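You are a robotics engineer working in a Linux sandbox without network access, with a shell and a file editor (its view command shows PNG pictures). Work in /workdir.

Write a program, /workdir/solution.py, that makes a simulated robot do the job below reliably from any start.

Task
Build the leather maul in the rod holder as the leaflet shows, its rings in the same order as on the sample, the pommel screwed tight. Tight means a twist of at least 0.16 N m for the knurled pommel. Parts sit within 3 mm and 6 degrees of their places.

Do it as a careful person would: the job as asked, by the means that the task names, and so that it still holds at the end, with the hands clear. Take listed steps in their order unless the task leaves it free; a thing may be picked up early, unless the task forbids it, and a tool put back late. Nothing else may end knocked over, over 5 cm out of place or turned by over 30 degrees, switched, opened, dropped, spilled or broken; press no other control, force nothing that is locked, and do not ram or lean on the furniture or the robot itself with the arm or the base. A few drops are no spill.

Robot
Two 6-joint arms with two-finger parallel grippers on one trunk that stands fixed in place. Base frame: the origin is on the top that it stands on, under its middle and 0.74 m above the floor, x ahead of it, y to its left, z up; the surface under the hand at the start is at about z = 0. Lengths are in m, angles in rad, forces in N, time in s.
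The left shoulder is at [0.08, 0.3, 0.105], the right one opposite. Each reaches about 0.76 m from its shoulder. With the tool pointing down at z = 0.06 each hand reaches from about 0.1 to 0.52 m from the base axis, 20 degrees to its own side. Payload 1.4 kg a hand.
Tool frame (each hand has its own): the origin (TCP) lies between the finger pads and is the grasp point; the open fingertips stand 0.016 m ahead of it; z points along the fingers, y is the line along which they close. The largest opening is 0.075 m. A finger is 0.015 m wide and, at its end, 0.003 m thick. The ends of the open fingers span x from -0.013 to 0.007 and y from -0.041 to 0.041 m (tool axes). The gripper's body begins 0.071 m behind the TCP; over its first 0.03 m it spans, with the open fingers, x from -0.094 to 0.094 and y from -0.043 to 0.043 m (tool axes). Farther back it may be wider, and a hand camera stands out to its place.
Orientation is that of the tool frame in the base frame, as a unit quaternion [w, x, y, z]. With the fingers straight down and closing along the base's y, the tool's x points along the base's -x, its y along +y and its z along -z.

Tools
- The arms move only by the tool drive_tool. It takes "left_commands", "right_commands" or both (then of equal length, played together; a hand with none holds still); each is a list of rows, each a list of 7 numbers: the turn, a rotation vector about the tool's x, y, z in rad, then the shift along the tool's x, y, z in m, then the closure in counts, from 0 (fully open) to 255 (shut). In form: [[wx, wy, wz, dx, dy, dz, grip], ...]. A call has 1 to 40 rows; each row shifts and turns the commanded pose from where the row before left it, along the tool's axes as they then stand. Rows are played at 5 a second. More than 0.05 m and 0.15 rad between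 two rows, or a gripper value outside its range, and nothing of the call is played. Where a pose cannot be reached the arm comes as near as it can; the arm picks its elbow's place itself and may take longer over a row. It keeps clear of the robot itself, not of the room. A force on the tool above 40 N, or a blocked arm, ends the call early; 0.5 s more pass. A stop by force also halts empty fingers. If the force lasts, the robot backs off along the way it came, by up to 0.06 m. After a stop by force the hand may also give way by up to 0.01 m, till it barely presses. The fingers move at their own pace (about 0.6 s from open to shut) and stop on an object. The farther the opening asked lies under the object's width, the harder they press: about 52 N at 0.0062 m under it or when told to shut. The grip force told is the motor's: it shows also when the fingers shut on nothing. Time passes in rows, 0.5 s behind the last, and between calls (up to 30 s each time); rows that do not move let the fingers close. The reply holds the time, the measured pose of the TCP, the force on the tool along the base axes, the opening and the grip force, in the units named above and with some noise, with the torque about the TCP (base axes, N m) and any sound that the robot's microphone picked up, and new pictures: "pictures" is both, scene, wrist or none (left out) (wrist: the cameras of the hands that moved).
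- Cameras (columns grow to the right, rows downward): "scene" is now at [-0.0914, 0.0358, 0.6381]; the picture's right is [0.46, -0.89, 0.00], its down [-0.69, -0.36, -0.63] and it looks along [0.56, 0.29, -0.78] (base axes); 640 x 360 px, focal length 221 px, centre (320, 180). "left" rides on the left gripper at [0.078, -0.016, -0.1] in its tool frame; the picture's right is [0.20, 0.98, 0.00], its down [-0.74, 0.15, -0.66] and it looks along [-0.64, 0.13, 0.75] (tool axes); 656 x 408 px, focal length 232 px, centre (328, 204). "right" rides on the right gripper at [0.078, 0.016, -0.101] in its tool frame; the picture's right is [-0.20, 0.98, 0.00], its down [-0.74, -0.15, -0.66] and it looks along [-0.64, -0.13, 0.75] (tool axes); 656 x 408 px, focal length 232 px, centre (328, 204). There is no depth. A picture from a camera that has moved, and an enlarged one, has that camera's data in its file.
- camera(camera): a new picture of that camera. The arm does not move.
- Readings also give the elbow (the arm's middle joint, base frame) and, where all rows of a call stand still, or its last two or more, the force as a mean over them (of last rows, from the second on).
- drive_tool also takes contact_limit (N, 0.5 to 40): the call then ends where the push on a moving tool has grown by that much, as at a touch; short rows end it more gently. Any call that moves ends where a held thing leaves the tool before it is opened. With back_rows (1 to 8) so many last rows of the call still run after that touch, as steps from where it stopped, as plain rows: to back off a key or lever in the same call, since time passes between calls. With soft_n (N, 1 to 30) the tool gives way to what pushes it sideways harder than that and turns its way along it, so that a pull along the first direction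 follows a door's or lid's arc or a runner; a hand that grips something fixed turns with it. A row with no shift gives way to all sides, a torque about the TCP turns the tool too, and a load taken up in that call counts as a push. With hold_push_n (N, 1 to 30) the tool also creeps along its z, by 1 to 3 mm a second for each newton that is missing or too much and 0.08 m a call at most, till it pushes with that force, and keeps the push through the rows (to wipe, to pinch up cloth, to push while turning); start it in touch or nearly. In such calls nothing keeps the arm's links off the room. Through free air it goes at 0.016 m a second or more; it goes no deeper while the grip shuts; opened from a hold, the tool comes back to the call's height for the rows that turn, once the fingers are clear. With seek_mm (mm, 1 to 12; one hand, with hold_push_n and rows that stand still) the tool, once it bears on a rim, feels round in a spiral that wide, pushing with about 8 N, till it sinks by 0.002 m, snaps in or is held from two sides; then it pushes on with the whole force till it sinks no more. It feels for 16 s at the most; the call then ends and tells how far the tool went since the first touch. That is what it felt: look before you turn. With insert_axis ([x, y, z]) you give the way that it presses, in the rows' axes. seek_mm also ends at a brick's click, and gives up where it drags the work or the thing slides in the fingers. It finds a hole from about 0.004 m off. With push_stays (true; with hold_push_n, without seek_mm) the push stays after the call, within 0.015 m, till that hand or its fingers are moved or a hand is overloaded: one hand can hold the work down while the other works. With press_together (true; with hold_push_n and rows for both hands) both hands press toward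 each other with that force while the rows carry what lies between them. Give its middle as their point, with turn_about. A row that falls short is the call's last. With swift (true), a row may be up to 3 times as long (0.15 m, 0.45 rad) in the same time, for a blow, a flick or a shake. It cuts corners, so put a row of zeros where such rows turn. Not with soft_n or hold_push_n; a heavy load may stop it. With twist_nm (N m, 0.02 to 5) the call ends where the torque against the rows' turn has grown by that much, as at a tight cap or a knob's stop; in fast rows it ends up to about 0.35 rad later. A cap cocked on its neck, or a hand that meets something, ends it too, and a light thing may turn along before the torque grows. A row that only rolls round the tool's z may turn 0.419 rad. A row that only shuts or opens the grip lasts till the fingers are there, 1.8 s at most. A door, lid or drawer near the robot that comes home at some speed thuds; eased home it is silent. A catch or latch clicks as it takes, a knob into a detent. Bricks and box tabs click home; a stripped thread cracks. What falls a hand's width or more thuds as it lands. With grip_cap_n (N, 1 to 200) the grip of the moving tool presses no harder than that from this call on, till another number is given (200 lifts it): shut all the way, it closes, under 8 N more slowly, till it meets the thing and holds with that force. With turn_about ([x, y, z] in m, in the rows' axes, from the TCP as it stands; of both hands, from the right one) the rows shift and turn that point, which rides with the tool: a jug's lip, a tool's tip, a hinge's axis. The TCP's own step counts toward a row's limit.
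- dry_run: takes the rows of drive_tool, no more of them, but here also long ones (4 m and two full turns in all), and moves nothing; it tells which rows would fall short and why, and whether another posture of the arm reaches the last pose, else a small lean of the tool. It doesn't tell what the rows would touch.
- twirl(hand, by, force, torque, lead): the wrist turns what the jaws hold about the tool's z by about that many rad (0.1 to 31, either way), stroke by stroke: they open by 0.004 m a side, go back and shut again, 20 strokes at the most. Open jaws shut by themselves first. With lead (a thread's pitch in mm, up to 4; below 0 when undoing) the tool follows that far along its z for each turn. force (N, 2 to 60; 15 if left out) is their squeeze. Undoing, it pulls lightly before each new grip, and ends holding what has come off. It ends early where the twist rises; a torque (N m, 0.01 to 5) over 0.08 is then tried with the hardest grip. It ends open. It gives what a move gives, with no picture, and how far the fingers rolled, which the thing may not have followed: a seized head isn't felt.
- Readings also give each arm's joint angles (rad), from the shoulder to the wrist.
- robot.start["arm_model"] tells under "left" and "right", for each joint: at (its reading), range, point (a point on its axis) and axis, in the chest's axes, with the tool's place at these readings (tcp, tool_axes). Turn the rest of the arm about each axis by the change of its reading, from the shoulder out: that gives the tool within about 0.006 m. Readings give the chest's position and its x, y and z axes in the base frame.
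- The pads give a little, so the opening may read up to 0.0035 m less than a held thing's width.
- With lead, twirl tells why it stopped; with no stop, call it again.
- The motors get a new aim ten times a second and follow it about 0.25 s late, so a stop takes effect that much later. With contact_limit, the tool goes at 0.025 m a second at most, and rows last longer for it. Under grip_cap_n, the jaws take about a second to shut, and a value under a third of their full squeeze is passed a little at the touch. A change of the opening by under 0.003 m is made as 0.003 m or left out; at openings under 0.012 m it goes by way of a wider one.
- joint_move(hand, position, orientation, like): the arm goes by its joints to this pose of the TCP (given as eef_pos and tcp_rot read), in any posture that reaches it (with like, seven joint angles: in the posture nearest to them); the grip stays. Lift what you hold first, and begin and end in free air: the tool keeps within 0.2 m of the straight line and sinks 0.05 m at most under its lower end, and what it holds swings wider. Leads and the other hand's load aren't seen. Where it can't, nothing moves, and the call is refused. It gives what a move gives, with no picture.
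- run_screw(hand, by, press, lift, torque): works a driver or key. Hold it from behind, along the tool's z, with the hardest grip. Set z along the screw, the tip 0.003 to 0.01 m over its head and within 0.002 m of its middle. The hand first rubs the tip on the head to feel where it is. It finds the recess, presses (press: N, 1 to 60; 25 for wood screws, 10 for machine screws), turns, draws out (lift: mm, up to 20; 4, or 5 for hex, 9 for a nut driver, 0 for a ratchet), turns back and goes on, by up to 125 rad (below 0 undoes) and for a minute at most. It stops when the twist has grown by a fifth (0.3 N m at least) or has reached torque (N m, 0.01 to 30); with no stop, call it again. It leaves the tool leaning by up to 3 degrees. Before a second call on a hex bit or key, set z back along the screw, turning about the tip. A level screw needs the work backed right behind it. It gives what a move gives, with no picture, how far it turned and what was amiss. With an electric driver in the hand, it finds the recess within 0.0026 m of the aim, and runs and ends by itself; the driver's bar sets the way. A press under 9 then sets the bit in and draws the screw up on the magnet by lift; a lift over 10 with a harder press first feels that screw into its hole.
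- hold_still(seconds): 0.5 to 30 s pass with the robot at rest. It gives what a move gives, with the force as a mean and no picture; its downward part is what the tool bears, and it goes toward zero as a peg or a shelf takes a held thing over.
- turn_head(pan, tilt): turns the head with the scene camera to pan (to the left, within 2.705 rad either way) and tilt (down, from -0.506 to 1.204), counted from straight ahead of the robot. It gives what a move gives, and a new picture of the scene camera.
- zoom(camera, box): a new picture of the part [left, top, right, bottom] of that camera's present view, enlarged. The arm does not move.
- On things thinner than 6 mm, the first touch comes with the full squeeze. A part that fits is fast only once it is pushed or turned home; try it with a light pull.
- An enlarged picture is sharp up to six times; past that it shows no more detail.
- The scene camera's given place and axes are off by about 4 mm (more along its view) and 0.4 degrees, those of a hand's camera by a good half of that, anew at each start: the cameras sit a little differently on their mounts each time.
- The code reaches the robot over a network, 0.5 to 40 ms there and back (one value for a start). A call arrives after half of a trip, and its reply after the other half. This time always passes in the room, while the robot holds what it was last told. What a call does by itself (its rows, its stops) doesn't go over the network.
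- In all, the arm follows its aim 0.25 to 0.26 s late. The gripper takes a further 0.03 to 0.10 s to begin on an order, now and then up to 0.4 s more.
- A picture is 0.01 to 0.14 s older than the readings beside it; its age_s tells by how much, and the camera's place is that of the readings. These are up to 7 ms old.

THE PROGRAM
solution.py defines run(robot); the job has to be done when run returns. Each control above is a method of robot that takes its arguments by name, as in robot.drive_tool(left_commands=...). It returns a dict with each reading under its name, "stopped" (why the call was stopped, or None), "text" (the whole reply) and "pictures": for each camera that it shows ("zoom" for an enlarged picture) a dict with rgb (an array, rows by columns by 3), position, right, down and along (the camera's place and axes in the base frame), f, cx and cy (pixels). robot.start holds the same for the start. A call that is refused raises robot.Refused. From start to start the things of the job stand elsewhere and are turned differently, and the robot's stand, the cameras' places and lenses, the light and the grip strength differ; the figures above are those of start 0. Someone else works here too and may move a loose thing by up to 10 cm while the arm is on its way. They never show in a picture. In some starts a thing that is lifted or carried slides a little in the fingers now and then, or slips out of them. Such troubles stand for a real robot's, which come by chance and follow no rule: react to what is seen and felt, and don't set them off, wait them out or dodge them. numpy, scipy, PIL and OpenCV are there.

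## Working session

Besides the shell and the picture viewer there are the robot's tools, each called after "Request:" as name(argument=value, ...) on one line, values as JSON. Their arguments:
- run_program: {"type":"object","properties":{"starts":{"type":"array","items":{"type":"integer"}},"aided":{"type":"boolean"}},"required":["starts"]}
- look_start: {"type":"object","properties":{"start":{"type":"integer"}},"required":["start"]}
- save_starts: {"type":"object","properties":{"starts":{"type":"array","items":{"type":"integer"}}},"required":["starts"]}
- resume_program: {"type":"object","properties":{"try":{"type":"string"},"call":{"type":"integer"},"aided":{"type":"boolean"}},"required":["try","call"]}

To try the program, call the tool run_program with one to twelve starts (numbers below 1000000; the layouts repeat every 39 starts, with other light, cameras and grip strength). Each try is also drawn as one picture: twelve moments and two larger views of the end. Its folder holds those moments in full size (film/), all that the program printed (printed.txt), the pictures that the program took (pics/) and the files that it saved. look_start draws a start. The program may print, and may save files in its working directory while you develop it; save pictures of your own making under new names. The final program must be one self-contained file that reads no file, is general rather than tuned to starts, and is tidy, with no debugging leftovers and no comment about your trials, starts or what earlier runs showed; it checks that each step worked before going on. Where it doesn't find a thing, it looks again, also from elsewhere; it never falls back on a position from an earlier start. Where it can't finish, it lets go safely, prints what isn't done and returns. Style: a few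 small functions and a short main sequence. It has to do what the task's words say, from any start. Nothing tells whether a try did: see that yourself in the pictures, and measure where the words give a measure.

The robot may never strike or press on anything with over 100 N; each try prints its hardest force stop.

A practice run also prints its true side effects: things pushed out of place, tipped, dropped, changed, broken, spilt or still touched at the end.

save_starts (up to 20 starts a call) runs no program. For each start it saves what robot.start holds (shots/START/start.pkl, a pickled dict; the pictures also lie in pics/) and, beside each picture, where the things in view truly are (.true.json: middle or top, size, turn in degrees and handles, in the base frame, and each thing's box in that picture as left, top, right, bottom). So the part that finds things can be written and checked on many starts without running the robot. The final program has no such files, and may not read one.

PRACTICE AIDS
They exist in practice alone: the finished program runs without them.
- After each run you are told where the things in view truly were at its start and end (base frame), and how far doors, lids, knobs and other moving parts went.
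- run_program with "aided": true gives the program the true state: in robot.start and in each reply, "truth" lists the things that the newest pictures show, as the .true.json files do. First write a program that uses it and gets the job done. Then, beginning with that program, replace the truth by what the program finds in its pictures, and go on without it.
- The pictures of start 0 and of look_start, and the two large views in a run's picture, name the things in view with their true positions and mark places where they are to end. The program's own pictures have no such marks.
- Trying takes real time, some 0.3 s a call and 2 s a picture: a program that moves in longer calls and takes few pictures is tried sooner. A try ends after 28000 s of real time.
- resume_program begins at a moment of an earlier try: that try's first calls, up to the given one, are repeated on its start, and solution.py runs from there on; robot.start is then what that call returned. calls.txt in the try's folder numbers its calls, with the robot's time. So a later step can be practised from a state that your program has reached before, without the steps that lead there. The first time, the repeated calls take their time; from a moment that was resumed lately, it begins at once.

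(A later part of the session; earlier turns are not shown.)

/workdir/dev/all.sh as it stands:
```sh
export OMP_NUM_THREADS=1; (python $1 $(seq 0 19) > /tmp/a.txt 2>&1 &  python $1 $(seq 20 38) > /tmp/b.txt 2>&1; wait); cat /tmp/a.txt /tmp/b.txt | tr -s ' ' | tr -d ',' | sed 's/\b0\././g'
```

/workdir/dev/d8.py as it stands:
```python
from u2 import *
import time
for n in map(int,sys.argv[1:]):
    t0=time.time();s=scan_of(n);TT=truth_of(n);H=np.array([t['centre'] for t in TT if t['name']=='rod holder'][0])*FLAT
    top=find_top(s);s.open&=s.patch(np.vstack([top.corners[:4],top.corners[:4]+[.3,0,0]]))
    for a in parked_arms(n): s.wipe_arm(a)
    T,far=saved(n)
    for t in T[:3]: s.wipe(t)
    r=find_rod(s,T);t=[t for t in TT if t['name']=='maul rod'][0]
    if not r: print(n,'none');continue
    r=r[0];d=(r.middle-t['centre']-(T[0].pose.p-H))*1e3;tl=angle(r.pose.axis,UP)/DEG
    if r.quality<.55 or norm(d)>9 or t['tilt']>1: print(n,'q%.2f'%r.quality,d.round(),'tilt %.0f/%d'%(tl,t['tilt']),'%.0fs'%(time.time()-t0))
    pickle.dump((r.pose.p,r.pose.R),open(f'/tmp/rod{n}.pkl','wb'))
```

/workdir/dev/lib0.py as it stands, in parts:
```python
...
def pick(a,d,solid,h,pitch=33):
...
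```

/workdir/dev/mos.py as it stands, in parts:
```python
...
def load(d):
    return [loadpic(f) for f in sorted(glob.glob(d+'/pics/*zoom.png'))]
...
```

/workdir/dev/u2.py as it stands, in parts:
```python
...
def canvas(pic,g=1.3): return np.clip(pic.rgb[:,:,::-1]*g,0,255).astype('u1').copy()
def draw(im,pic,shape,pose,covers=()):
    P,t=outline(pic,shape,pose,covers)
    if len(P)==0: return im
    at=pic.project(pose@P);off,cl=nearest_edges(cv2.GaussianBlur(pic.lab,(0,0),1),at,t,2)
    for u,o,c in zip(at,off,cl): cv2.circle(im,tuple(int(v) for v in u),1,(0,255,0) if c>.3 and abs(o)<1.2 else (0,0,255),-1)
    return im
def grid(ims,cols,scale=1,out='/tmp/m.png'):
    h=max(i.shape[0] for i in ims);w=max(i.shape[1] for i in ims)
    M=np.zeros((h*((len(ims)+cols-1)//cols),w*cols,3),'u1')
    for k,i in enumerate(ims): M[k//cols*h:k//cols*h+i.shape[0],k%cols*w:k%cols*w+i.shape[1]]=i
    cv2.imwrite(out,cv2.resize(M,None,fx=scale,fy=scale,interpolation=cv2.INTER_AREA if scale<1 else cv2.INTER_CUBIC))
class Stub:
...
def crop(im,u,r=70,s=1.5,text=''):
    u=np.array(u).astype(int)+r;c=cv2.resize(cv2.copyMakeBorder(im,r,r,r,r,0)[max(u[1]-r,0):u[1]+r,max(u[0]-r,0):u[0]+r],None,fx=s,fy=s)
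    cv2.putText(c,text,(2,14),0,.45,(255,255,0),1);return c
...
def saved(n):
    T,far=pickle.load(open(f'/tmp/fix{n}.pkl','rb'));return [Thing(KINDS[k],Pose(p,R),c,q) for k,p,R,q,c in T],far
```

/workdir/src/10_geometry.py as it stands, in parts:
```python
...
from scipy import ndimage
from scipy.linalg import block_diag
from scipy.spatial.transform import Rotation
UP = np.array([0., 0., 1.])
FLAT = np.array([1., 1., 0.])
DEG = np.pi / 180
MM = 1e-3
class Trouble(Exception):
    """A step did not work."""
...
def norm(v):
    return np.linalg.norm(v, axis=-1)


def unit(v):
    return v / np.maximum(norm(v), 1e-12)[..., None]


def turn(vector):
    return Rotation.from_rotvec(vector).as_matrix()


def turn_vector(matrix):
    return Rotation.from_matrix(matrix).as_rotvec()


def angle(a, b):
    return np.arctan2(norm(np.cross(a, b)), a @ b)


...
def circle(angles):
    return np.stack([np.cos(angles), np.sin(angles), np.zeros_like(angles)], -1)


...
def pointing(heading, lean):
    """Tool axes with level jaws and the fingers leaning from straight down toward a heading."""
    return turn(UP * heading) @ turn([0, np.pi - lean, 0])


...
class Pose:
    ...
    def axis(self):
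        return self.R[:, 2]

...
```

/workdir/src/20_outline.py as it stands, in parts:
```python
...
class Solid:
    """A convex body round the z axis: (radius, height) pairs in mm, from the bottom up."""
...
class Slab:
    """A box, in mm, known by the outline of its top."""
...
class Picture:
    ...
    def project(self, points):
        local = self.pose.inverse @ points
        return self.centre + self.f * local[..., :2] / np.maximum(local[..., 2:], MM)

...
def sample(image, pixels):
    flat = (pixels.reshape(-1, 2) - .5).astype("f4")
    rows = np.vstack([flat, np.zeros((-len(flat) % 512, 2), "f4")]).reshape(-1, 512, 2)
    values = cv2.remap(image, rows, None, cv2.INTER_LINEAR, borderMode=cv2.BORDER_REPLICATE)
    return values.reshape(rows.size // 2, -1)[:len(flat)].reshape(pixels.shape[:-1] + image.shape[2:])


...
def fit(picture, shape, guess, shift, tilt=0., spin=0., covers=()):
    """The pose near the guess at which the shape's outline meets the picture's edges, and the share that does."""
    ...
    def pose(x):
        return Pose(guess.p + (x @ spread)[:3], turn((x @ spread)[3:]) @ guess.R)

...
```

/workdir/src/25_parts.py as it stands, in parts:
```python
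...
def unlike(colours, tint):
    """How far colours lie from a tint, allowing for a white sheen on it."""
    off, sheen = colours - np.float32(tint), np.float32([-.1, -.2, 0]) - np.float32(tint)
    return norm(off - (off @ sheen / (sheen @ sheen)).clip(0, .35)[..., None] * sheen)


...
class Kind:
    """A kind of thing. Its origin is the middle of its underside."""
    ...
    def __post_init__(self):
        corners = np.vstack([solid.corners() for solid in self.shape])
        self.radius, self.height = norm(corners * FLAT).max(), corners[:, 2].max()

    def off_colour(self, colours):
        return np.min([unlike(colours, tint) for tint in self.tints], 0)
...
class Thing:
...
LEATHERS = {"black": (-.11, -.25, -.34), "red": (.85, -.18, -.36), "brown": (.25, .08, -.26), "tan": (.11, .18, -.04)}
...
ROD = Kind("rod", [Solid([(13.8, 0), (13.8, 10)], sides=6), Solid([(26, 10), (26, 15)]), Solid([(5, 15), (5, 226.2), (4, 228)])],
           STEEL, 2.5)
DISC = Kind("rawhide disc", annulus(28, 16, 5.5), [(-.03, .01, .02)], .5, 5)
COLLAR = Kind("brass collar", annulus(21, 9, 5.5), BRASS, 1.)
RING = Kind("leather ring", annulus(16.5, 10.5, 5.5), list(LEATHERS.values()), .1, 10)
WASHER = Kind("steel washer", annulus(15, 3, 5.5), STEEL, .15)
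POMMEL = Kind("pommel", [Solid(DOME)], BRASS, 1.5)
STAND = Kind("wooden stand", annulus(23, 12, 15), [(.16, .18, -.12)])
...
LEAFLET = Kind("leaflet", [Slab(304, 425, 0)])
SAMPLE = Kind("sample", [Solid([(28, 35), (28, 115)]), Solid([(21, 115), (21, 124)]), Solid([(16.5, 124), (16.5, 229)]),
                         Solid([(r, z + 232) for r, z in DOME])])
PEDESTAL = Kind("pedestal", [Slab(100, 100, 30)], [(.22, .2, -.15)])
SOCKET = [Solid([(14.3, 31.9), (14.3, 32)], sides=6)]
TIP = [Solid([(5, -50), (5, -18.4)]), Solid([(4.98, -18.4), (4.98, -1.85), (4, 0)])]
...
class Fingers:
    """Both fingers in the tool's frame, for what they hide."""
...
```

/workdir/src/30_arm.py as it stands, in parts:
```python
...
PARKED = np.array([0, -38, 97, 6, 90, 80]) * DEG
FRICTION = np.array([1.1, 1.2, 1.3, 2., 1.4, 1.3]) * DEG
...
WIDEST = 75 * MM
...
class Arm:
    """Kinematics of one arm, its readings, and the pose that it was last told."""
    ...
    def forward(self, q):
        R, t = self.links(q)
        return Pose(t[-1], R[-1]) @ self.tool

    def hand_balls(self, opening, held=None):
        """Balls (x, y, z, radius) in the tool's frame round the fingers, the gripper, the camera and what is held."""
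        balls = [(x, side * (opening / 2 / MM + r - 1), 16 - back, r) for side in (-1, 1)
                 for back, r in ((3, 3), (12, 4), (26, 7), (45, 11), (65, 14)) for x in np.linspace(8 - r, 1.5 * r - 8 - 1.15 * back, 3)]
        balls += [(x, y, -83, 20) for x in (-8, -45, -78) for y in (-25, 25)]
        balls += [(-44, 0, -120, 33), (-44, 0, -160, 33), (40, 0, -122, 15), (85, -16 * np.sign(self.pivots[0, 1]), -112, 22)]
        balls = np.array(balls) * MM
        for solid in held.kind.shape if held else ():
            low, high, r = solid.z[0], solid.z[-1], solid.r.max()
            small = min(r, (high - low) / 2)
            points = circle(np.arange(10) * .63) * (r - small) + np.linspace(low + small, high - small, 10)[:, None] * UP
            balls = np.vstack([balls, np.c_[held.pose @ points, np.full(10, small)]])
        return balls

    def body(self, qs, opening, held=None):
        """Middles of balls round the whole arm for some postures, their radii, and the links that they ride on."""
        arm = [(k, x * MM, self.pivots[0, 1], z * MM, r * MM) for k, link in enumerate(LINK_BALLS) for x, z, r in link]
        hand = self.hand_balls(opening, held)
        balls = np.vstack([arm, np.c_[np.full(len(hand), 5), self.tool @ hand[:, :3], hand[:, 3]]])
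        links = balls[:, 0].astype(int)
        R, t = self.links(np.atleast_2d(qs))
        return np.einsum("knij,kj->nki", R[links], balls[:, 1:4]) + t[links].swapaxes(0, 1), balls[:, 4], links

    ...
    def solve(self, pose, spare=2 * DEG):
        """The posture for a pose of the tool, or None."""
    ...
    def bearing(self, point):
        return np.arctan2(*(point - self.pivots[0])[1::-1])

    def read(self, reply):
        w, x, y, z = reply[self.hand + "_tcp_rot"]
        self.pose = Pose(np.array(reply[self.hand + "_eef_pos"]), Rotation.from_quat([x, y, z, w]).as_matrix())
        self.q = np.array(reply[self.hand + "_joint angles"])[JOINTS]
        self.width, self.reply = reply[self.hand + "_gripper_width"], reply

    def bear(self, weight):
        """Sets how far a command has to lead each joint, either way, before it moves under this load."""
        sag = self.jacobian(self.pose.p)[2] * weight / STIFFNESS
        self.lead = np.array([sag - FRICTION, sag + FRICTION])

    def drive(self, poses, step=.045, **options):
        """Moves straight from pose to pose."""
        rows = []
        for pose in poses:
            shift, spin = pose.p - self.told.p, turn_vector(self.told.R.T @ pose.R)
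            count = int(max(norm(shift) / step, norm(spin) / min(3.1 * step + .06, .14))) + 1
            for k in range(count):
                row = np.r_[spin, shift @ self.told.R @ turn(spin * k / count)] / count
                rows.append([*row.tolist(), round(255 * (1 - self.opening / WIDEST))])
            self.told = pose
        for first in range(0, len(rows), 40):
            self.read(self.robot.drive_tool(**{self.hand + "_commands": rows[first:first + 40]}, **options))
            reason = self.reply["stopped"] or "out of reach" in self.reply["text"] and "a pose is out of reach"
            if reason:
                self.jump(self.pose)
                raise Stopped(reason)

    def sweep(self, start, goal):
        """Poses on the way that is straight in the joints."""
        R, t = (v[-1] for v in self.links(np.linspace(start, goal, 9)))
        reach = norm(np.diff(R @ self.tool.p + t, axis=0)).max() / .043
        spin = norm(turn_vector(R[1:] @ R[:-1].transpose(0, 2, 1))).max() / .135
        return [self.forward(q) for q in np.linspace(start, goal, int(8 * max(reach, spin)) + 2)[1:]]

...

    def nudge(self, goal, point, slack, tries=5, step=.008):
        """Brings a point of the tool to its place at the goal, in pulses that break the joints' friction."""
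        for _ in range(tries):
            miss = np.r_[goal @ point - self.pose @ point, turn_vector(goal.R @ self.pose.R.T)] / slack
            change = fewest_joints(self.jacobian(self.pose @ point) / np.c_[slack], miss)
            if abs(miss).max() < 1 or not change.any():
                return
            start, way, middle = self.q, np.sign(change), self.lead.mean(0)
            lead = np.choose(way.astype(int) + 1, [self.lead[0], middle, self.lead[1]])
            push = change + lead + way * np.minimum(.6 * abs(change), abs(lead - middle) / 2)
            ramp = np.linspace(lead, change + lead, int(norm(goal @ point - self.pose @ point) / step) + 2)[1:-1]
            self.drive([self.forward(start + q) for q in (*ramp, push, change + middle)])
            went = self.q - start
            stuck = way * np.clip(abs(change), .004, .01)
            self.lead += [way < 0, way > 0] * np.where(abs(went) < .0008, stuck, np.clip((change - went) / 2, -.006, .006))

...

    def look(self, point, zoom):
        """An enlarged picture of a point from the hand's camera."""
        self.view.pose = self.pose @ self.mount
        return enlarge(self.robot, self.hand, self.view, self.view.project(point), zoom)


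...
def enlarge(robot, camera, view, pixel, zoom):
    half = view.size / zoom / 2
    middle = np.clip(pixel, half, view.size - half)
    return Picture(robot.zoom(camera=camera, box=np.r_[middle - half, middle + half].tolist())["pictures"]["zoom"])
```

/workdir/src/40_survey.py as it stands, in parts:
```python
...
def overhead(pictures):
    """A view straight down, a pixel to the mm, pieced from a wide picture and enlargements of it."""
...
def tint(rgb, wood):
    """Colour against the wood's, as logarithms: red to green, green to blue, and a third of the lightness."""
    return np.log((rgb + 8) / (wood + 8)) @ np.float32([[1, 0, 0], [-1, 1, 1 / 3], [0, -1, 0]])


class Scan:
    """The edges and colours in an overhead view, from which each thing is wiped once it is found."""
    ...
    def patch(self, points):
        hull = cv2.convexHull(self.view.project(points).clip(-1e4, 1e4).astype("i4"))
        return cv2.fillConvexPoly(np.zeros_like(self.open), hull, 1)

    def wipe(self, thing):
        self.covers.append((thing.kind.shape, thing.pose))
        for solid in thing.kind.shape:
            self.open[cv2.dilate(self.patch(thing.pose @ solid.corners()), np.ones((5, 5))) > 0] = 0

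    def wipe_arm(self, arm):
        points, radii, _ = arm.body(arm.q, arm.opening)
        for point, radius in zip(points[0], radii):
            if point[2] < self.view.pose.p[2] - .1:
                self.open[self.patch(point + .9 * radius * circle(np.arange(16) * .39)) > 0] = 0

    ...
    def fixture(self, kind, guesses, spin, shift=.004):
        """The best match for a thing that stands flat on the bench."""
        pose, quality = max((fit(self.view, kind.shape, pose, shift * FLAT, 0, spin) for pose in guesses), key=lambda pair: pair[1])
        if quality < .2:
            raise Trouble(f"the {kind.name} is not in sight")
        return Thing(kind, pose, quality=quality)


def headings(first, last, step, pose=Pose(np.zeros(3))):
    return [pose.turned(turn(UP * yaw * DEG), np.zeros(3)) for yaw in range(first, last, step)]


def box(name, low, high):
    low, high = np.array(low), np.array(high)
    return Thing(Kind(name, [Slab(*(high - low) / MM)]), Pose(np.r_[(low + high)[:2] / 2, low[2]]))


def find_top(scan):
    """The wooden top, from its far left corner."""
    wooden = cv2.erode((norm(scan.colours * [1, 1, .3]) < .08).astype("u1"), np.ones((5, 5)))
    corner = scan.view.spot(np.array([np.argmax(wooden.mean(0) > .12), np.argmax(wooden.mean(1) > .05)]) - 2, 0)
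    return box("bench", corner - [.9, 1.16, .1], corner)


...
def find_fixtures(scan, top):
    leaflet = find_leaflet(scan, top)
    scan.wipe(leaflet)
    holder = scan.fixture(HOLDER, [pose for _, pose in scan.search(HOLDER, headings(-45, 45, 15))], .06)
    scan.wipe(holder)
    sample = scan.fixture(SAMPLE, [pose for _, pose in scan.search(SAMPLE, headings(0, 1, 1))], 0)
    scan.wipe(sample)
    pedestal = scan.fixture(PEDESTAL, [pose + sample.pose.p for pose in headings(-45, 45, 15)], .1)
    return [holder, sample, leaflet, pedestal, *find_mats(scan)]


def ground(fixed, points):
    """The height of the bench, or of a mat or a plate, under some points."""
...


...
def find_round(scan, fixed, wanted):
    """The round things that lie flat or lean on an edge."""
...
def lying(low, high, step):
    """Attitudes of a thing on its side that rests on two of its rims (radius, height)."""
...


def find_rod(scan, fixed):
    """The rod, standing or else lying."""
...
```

```bash
cd /workdir; cat >> src/25_parts.py <<'E'
E
python - <<'E'
s=open('src/25_parts.py').read()
s=s.replace('SOCKET =','POST = Thing(Kind("camera post", [Solid([(55, 0), (55, 30)]), Solid([(30, 30), (30, 450)])]), Pose(np.array([-.07, 0, 0])))\nSOCKET =')
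open('src/25_parts.py','w').write(s)
s=open('dev/d8.py').read()
s=s.replace("for t in T[:3]:","for t in T[:3]+[POST]:").replace("    pickle.dump","    if t['tilt']>9: ims.append(crop(draw(canvas(s.view),s.view,ROD.shape,r.pose,s.covers),s.view.project(r.pose@[0,0,.07]),130,1,str(n)))\n    pickle.dump").replace("import time","import time\nims=[]")+"\nif ims: grid(ims,4)\n"
open('dev/d8.py','w').write(s)
E
cd dev; rm -f /tmp/m.png; python d8.py 3 7 10 18 26 31 35 36
```

```text
3 q0.56 [ 2.  4. -2.] tilt 95/95 12s
7 q0.63 [ 6.  4. -2.] tilt 96/96 12s
10 q0.53 [ 1.  3. -4.] tilt 95/96 13s
18 q0.57 [-2.  3.  1.] tilt 96/96 13s
26 q0.67 [-1.  2.  1.] tilt 95/96 13s
31 q0.31 [-587. -351.  -32.] tilt 103/90 12s
35 q0.53 [0. 1. 5.] tilt 95/95 12s
36 q0.41 [-2. -2. -4.] tilt 97/96 12s
```

View /tmp/m.png

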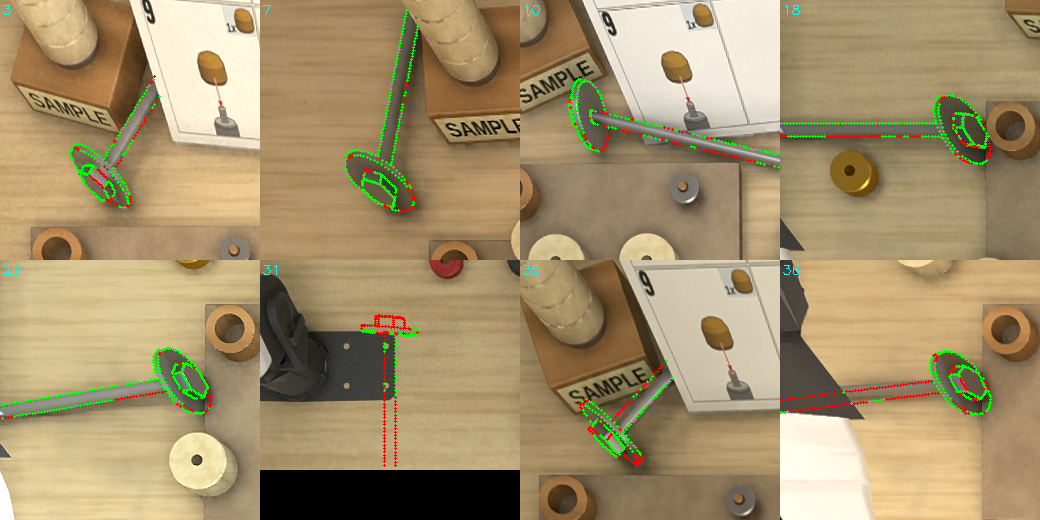

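```bash
cd /workdir
python - <<'E'
s=open('src/25_parts.py').read()
s=s.replace('SOCKET =','PLATES = [Thing(Kind("base plate", [Slab(74, 214, 10)]), Pose(np.array([.06, y, 0]))) for y in (-.3, .3)]\nSOCKET =')
open('src/25_parts.py','w').write(s)

s=open('src/30_arm.py').read()
s=s.replace('''        balls = np.array(balls) * MM
''','''        balls = np.array(balls) * MM
        balls[:, 3] += .06 * norm(balls[:, :3])
''')
s=s.replace("arm = [(k, x * MM, self.pivots[0, 1], z * MM, r * MM)","arm = [(k, x * MM, self.pivots[0, 1], z * MM, (r + 2 * k) * MM)")
s=s.replace('''    def nudge(self,''','''    def glide(self, poses, step=.012, **options):
        """Follows straight lines closely: each joint's command leads by what its friction takes."""
        path = [self.pose]
        for goal in poses:
            start = path[-1]
            shift, spin = goal.p - start.p, turn_vector(goal.R @ start.R.T)
            shares = np.linspace(0, 1, int(max(norm(shift), .1 * norm(spin)) / step) + 2)[1:]
            path += [Pose(start.p + share * shift, turn(share * spin) @ start.R) for share in shares]
        qs = [self.solve(pose, 0) for pose in path]
        if any(q is None for q in qs):
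            raise Trouble("a pose is out of reach")
        qs = np.array(qs) + self.q - qs[0]
        ways = (np.diff(qs, axis=0) / (.1 * step)).clip(-1, 1)
        leads = self.lead.mean(0) + .7 * FRICTION * ways
        self.drive([self.forward(q) for q in (*(qs[1:] + leads), qs[-1] + leads[-1], qs[-1] + self.lead.mean(0))], **options)

    def nudge(self,''')
s=s.replace('''    def look(self, point, zoom):''','''    def holds(self):
        return abs(self.width - 2 * self.held.kind.waist + .001) < .005

    def fingers(self):
        """The fingers, as a cover."""
        return [Fingers(self.width, 0)], self.pose

    def look(self, point, zoom):''')
open('src/30_arm.py','w').write(s)

s=open('src/25_parts.py').read()
s=s.replace('''        self.radius, self.height = norm(corners * FLAT).max(), corners[:, 2].max()
''','''        self.radius, self.height = norm(corners * FLAT).max(), corners[:, 2].max()
        self.waist = norm(self.shape[-1].corners() * FLAT).max()
''')
open('src/25_parts.py','w').write(s)

s=open('src/40_survey.py').read()
s=s.replace('''    scan.wipe(holder)
''','''    socket = scan.fixture(Kind("socket", SOCKET), [holder.pose @ pose for pose in headings(0, 60, 30)], .02, .001)
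    holder.pose.R = holder.pose.R @ turn(UP * np.pi / 2 * (np.cos(6 * turn_vector(holder.pose.R.T @ socket.pose.R)[2]) < 0))
    scan.wipe(holder)
''')
s+='''

def photograph(robot):
    """A wide picture of the bench and enlargements of all its parts."""
    wide = Picture(robot.turn_head(pan=0., tilt=1.)["pictures"]["scene"])
    spots = np.array([(x, y, 0) for x in (.15, .46) for y in (.52, .175, -.175, -.52)])
    return [wide] + [enlarge(robot, "scene", wide, wide.project(spot), (wide.pose.inverse @ spot)[2] * 1050 / wide.f) for spot in spots]


def find_room(top, holder):
    """The walls at the bench's far and left edges, and the shelf that overhangs its right side."""
    (x, y, _), (front, middle, _) = top.corners.max(0), holder.pose.p
    return [box("back wall", (x + .01, -2, 0), (2, 2, 2)), box("left wall", (-1, y, 0), (2, 2, 2)),
            box("shelf", (front + .165, -2, .39), (2, middle - .22, 1))]


def leather(colour):
    return min(LEATHERS, key=lambda name: unlike(colour, LEATHERS[name]))


def band_colour(picture, wood, pose, height):
    """The colour of a stack of rings at some height."""
    eye = pose.inverse @ picture.pose.p
    points = circle(np.arctan2(eye[1], eye[0]) + np.linspace(-.7, .7, 15)) * RING.radius + UP * height
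    return np.median(tint(sample(picture.rgb.astype("f4"), picture.project(pose @ points)), wood), 0)


def exposure(picture, wide):
    """How much brighter an enlargement is than the picture that it is cut from."""
    pixels = np.mgrid[.1:.9:20j, .1:.9:20j].reshape(2, -1).T * picture.size
    points = picture.pose @ np.c_[pixels - picture.centre, np.full(len(pixels), picture.f)]
    return np.mean(sample(picture.rgb.astype("f4"), pixels), 0) / np.mean(sample(wide.rgb.astype("f4"), wide.project(points)), 0)


def ring_order(robot, wide, wood, pose):
    """The leathers of the sample's rings, from the bottom up."""
    picture = enlarge(robot, "scene", wide, wide.project(pose @ (UP * .17)), min(1200 / wide.f, 6))
    pose, quality = fit(picture, SAMPLE.shape, pose, .003 * FLAT)
    if quality < .25:
        raise Trouble("the sample's rings cannot be made out")
    heights = SAMPLE.shape[2].z[0] + (np.arange(RING.count) + .5) * RING.height
    return [leather(band_colour(picture, wood * exposure(picture, wide), pose, height)) for height in heights]
'''
open('src/40_survey.py','w').write(s)
E
cat > src/50_bench.py <<'E'


# ---------------------------------------------------------------- what stands where, and ways round it

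class Bench:
    """Both arms and all that is known to stand round them."""

    def __init__(self, robot):
        self.robot, self.arms = robot, [Arm(robot, hand) for hand in ("left", "right")]
        self.fixed, self.loose, self.built = [], [], []

    def other(self, arm):
        return self.arms[arm is self.arms[0]]

    def survey(self):
        """Looks at the whole bench from the head, with the arms out of the way."""
        pictures = photograph(self.robot)
        self.wide, view = pictures[0], overhead(pictures)
        self.wood = np.median(view.rgb[550:700, 700:1000], (0, 1))
        scan = Scan(view, self.wood)
        if not self.fixed:
            self.top = find_top(scan)
            self.blind(scan)
            fixtures = find_fixtures(scan, self.top)
            self.holder, self.sample = fixtures[:2]
            self.fixed = [self.top, *fixtures, *find_room(self.top, self.holder), POST, *PLATES]
        self.loose = []
        self.take_stock(scan, [DISC, COLLAR, RING, WASHER, POMMEL, STAND, ROD])

    def blind(self, scan):
        """Wipes what is not loose from a scan."""
        corners = self.top.corners[:4]
        scan.open &= scan.patch(np.vstack([corners, corners + [.3, 0, 0]]))
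        for arm in self.arms:
            scan.wipe_arm(arm)
        for thing in [POST, *PLATES, *self.built, *(thing for thing in self.fixed if thing.kind in (SAMPLE, LEAFLET))]:
            scan.wipe(thing)

    def take_stock(self, scan, kinds):
        """Adds the things in a scan that are still missing."""
        self.blind(scan)
        kinds = [kind for kind in kinds if self.missing(kind)]
        seen = find_round(scan, self.fixed, [kind for kind in kinds if kind is not ROD])
        for thing in seen + (find_rod(scan, self.fixed) if ROD in kinds else []):
            apart = thing.kind is ROD or all(norm(thing.middle - other.middle) > .03 for other in self.loose)
            if self.missing(thing.kind) and apart:
                self.loose.append(thing)

    def missing(self, kind):
        return kind.count - sum(thing.kind is kind for thing in self.loose + self.built)

    def gaps(self, arm, qs, opening, held, things):
        """For some postures, how far the arm stays from each thing, and last from itself."""
        points, radii, links = arm.body(qs, opening, held)
        gaps = [(thing.distance(points[:, links > 0]) - radii[links > 0]).min(1) for thing in things]
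        near, far = links < 2, links > 2
        own = norm(points[:, near, None] - points[:, None, far]) - radii[near, None] - radii[far]
        wrist = ((points[:, links == 4][:, 0] - arm.pivots[0]) * circle((np.atleast_2d(qs)[:, 0]) * arm.axes[0, 2])).sum(1)
        return np.array(gaps + [np.minimum(own.min((1, 2)) + .005, wrist - .055)])

    def obstacles(self, arm, parked=False):
        """All that an arm must keep off, with the other arm as it stands or as it would be parked."""
        other = self.other(arm)
        points, radii, _ = other.body(PARKED if parked else other.q, other.opening)
        return self.fixed + self.loose + self.built + [Balls(points[0][radii > .012], radii[radii > .012])]

    def clear(self, arm, postures, things):
        """Whether a way through some postures keeps a margin, which may shrink toward its ends."""
        qs = np.vstack([np.linspace(a, b, int(span(a, b) / .02) + 2) for a, b in zip(postures, postures[1:])])
        gaps = self.gaps(arm, qs, max(arm.opening, arm.width), arm.held, things)
        along = np.r_[0, np.cumsum(span(qs[1:], qs[:-1]))]
        ramps = np.minimum(gaps[:, :1] + .12 * along, gaps[:, -1:] + .12 * (along[-1] - along))
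        return (gaps >= np.minimum(ramps - .003, .025)).all()

    def route(self, arm, goal, things):
        """Postures that lead to a goal: straight, or by way of one or two others."""
        if self.clear(arm, [arm.q, goal], things):
            return [goal]
        random = np.random.default_rng(0)
        ways = arm.q + np.sort(random.random((600, 2, 1)), 1) * (goal - arm.q)
        ways += random.normal(size=(600, 2, 6)) * [.3, .4, .4, .4, .3, .4] * random.random((600, 1, 1)) * 1.5
        ways[:300, 1] = ways[:300, 0]
        ways = ways.clip(arm.range[:, 0] + .06, arm.range[:, 1] - .06)
        free = self.gaps(arm, ways.reshape(-1, 6), max(arm.opening, arm.width), arm.held, things).min(0) > .025
        ways = [[arm.q, *way, goal] for way in ways[free.reshape(-1, 2).all(1)]] + [[arm.q, PARKED, PARKED, goal]]
        ways.sort(key=lambda way: sum(map(span, way, way[1:])))
        return next((way[1:] for way in ways if self.clear(arm, way, things)), None)

    def travel(self, arm, goal):
        """Moves an arm to a posture; the other one gives way if need be."""
        if goal is None:
            raise Trouble("a pose is out of reach")
        if span(arm.q, goal) < .03 and goal is PARKED:
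            return
        things = self.obstacles(arm)
        crowded = self.gaps(arm, goal, WIDEST, arm.held, things[-1:])[0, 0] < .03
        way = None if crowded else self.route(arm, goal, things)
        if way is None and goal is not PARKED:
            self.travel(self.other(arm), PARKED)
            way = self.route(arm, goal, self.obstacles(arm))
        if way is None:
            raise Trouble(f"the {arm.hand} arm has no free way")
        arm.drive([pose for a, b in zip([arm.q] + way, way) if span(a, b) for pose in arm.sweep(a, b)])
        arm.bear(arm.held.kind.weight if arm.held else 0)

    def reaches(self, arm, place, hold, lifts, opening, things, carried=False, step=15):
        """The tool's poses round a place's axis at which it holds a thing there, with their costs, the best first."""
        poses = [place @ spin @ hold.pose.inverse for spin in headings(0, 360, step)]
        found = [(pose, [arm.solve(pose + UP * lift, 4 * DEG) for lift in lifts]) for pose in poses if arm.solve(pose + UP * lifts[0]) is not None]
        found = [(pose, qs) for pose, qs in found if all(q is not None for q in qs)]
        if not found:
            return []
        qs = np.array([qs for _, qs in found])
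        gaps = self.gaps(arm, qs.reshape(-1, 6), opening, hold if carried else None, things).reshape(-1, *qs.shape[:2]).min(2)
        below = [isinstance(thing, Thing) and thing.corners[:, 2].max() < place.p[2] + .002 for thing in things] + [False]
        room = gaps[~np.array(below)].min(0)
        strain = (((qs - arm.range.mean(1)) / np.ptp(arm.range, axis=1) * 2) ** 4)[..., 1:].sum(2).max(1)
        costs = strain + 2 * (1 - room / .02).clip(0) ** 2 + .2 * abs(qs[:, 0, 5])
        return sorted(((cost, pose) for cost, (pose, _), gap in zip(costs, found, gaps.min(0)) if gap > 0), key=lambda pair: pair[0])


@dataclass(eq=False)
class Balls:
    middles: np.ndarray
    radii: np.ndarray

    def distance(self, points):
        return (distance.cdist(points.reshape(-1, 3), self.middles) - self.radii).min(1).reshape(points.shape[:-1])


def span(a, b):
    """About how far the hand goes between two postures."""
    return norm((b - a) * [.45, .45, .35, .25, .2, .12])
E
sed -i 's/^from scipy.linalg import block_diag/from scipy.linalg import block_diag\nfrom scipy.spatial import distance/; /^import heapq/d' src/10_geometry.py
cat > src/55_plan.py <<'E'


# ---------------------------------------------------------------- choosing a hand and a grip

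SEAT = .021
HOVER = .055
PROTRUSION = .066
CORNER = np.array([.008, 0, .016])
BITES = {DISC: (2, 6), COLLAR: (0, 2), RING: (0, 3), WASHER: (-4, -2), POMMEL: (4, 8)}


def holds(kind):
    """Ways to hold a kind of part, as its pose in the tool's frame, with their costs."""
    if kind is ROD:
        for lean, height in itertools.product((66, 74, 82, 92, 105, 120), (.072, .09, .055, .11)):
            R = pointing(0, lean * DEG)
            yield abs(height - .072) * 20 + abs(lean - 66) / 30, Thing(kind, Pose(UP * height - R @ [0, 0, .004], R).inverse)
        return
    for lean, bite in itertools.product((35, 29, 40, 45, 15, 0, -15, -30), BITES[kind]):
        R = pointing(0, lean * DEG)
        corner = np.array([-.002 * np.sign(lean), 0, bite * MM])
        yield abs(lean - 35) / 15 + (bite != BITES[kind][0]), Thing(kind, Pose(corner - R @ (CORNER * [np.sign(lean), 0, 1]), R).inverse)


def gape(kind):
    return min(2 * kind.waist + .026, WIDEST)


def next_seat(bench):
    """Where the next part comes to rest."""
    height = SEAT + ROD.shape[1].z[-1] + sum(part.kind.height for part in bench.built[1:]) if bench.built else SEAT
    return bench.holder.pose + UP * height


def tip_of(bench):
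    return Pose(bench.holder.pose.p + UP * (SEAT + ROD.height))


def stations(bench, arm, hold, step=15):
    """The tool's poses at which a held part stands in the socket or on the rod's tip."""
    things = [thing for thing in bench.obstacles(arm, parked=True) if thing not in bench.built[:1]]
    if hold.kind is ROD:
        return bench.reaches(arm, next_seat(bench), hold, (0, HOVER), gape(ROD), things, step=step)
    depth = min(tip_of(bench).p[2] - next_seat(bench).p[2] - .01, PROTRUSION - .01)
    return bench.reaches(arm, tip_of(bench), hold, (0, .04, -depth), gape(hold.kind), things, step=step)


def picks(bench, part, ways):
    """Ways (cost, arm, hold) to hold a part, each with the best pose of the tool to pick it up so; the best first."""
    found = []
    for cost, arm, hold in ways:
        things = [thing for thing in bench.obstacles(arm, parked=True) if thing is not part]
        if norm((part.pose.p - arm.pivots[0]) * FLAT) < .75:
            options = bench.reaches(arm, part.pose, hold, (.004, .025, HOVER), gape(part.kind), things)
            found += [(cost + extra, arm, hold, pose) for extra, pose in options[:1]]
    return sorted(found, key=lambda pick: pick[0])


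def serving(bench, kind):
    """The ways (cost, arm, hold) in which a kind of part can be brought to its place."""
    least = 5 if kind in (ROD, POMMEL) else 1
    ways = [(cost, arm, hold, stations(bench, arm, hold)) for arm in bench.arms for cost, hold in holds(kind)]
    return [(cost + found[least - 1][0], arm, hold) for cost, arm, hold, found in ways if len(found) >= least]


def free_places(bench, kind, near):
    """Free, level places to lay a part down, beginning with those that some arms reach best."""
    spots = np.mgrid[.12:.5:.035, -.6:.7:.035, 0:1].reshape(3, -1).T
    spots[:, 2] = ground(bench.fixed, spots)
    middle = Pose(-UP * .07 * (kind is ROD))
    attitudes = [Pose(pose.p * UP + (pose.R @ middle.p) * FLAT, pose.R) for pose in lying((.026, .015), (.005, .226), 30)] if kind is ROD else [middle]
    spots = sorted(spots, key=lambda spot: sum((norm((spot - arm.pivots[0]) * FLAT) - .33) ** 2 for arm in near))
    for spot, attitude in itertools.product(spots, attitudes):
        thing = Thing(kind, attitude + spot)
        line = thing.pose @ np.linspace(0, UP * kind.height, 12)
        rim = line[::3, None] + circle(np.arange(8) * np.pi / 4) * (kind.radius + .012)
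        others = [other for other in bench.fixed + bench.loose + bench.built if other.corners[:, 2].max() > spot[2] + MM]
        if np.ptp(ground(bench.fixed, rim)) == 0 and min(other.distance(line).min() for other in others) > kind.radius + .025:
            yield thing


def set_downs(bench, arm, hold, then):
    """Places and tool poses to lay a held part down, from where it can be picked up in one of some ways."""
    things = bench.obstacles(arm, parked=True)
    for thing in itertools.islice(free_places(bench, hold.kind, {arm, *(way[1] for way in then[:1])}), 150):
        options = bench.reaches(arm, thing.pose, hold, (.004, HOVER), gape(hold.kind), things)
        if options and (not then or picks(bench, thing, then[:6])):
            yield thing, options[0][1]


def watch_posture(bench, arm):
    """A posture from which an arm's camera sees the rod's tip from the side of the other hand."""
    tip, things = tip_of(bench).p, bench.obstacles(arm)
    across = (tip - bench.other(arm).pivots[0]) * FLAT
    options = []
    for swing, radius in itertools.product(range(-60, 61, 15), (.2, .25, .3)):
        place = arm.pivots[0] * FLAT + radius * circle(arm.bearing(tip) + swing * DEG) + UP * .32
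        sight = (tip - place) * FLAT
        q = arm.solve(Pose(place, pointing(np.arctan2(sight[1], sight[0]), 50 * DEG)), 4 * DEG)
        if q is not None and norm(sight) > .17 and bench.gaps(arm, q, WIDEST, None, things[:-1]).min() > .025:
            options.append((abs(unit(sight) @ unit(across)) + 2 * norm(sight) + 2 * radius + abs(swing) / 200, q))
    return min(options, key=lambda pair: pair[0])[1] if options else None
E
cat >> dev/u2.py <<'E'
def bench_of(n,rod=True):
    b=Bench(Stub(n));T,far=saved(n)
    for a in b.arms: a.q=PARKED.copy();a.pose=a.told=a.forward(a.q)
    b.top=box('bench',far-[.9,1.16,.1],far);b.holder,b.sample=T[:2];fx=[t for t in T if t.colour is None]
    b.fixed=[b.top,*fx,*find_room(b.top,b.holder),POST,*PLATES]
    for t in T:
        if t.colour is not None and b.missing(t.kind): b.loose.append(t)
    if rod and n!=31: b.loose.append(Thing(ROD,Pose(*pickle.load(open(f'/tmp/rod{n}.pkl','rb')))))
    return b
E
cat > dev/f1.py <<'E'
from u2 import *
import time
for n in map(int,sys.argv[1:]):
    t0=time.time();b=bench_of(n);o=['H%s'%b.holder.pose.p[:2]]
    o+=[''.join('-' if watch_posture(b,a) is None else 'w' for a in b.arms)]
    for kind in(ROD,DISC,COLLAR,RING,WASHER,POMMEL):
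        ways=sorted(serving(b,kind),key=lambda w:w[0]);s=kind.name[-3:]+':'
        if not ways: o.append(s+'NOSERVE');continue
        for part in [p for p in b.loose if p.kind is kind]:
            P=picks(b,part,ways)
            if P: s+=P[0][1].hand[0]
            else:
                P=picks(b,part,[(c,a,h) for a in b.arms for c,h in holds(kind)]);b.loose.remove(part)
                ok=any(next(set_downs(b,a,h,ways),None) for c,a,h,p in P[:4]);b.loose.append(part)
                s+=P[0][1].hand[0].upper() if ok else '(%s %s %d)'%('noplace' if P else 'nopick',part.pose.p,angle(part.pose.axis,UP)/DEG)
            b.loose.remove(part)
            if kind is not POMMEL: b.built.append(Thing(kind,next_seat(b)))
        if not b.built: b.built.append(Thing(ROD,next_seat(b)))
        o.append(s)
    print(n,*o,'%.0fs'%(time.time()-t0),flush=True)
E
cd dev; python f1.py 0 1 3
```

```text
0 H[0.26 0.22] -w rod:l isc:lllll lar:l ing:llllllllll her:l mel:NOSERVE 3s
1 H[ 0.31 -0.14] w- rod:r isc:rrrrL lar:L ing:rrrrrrrrrr her:r mel:r 4s
3 H[0.31 0.11] -w rod:L isc:lllll lar:l ing:lllrlllrll her:l mel:R 5s
```

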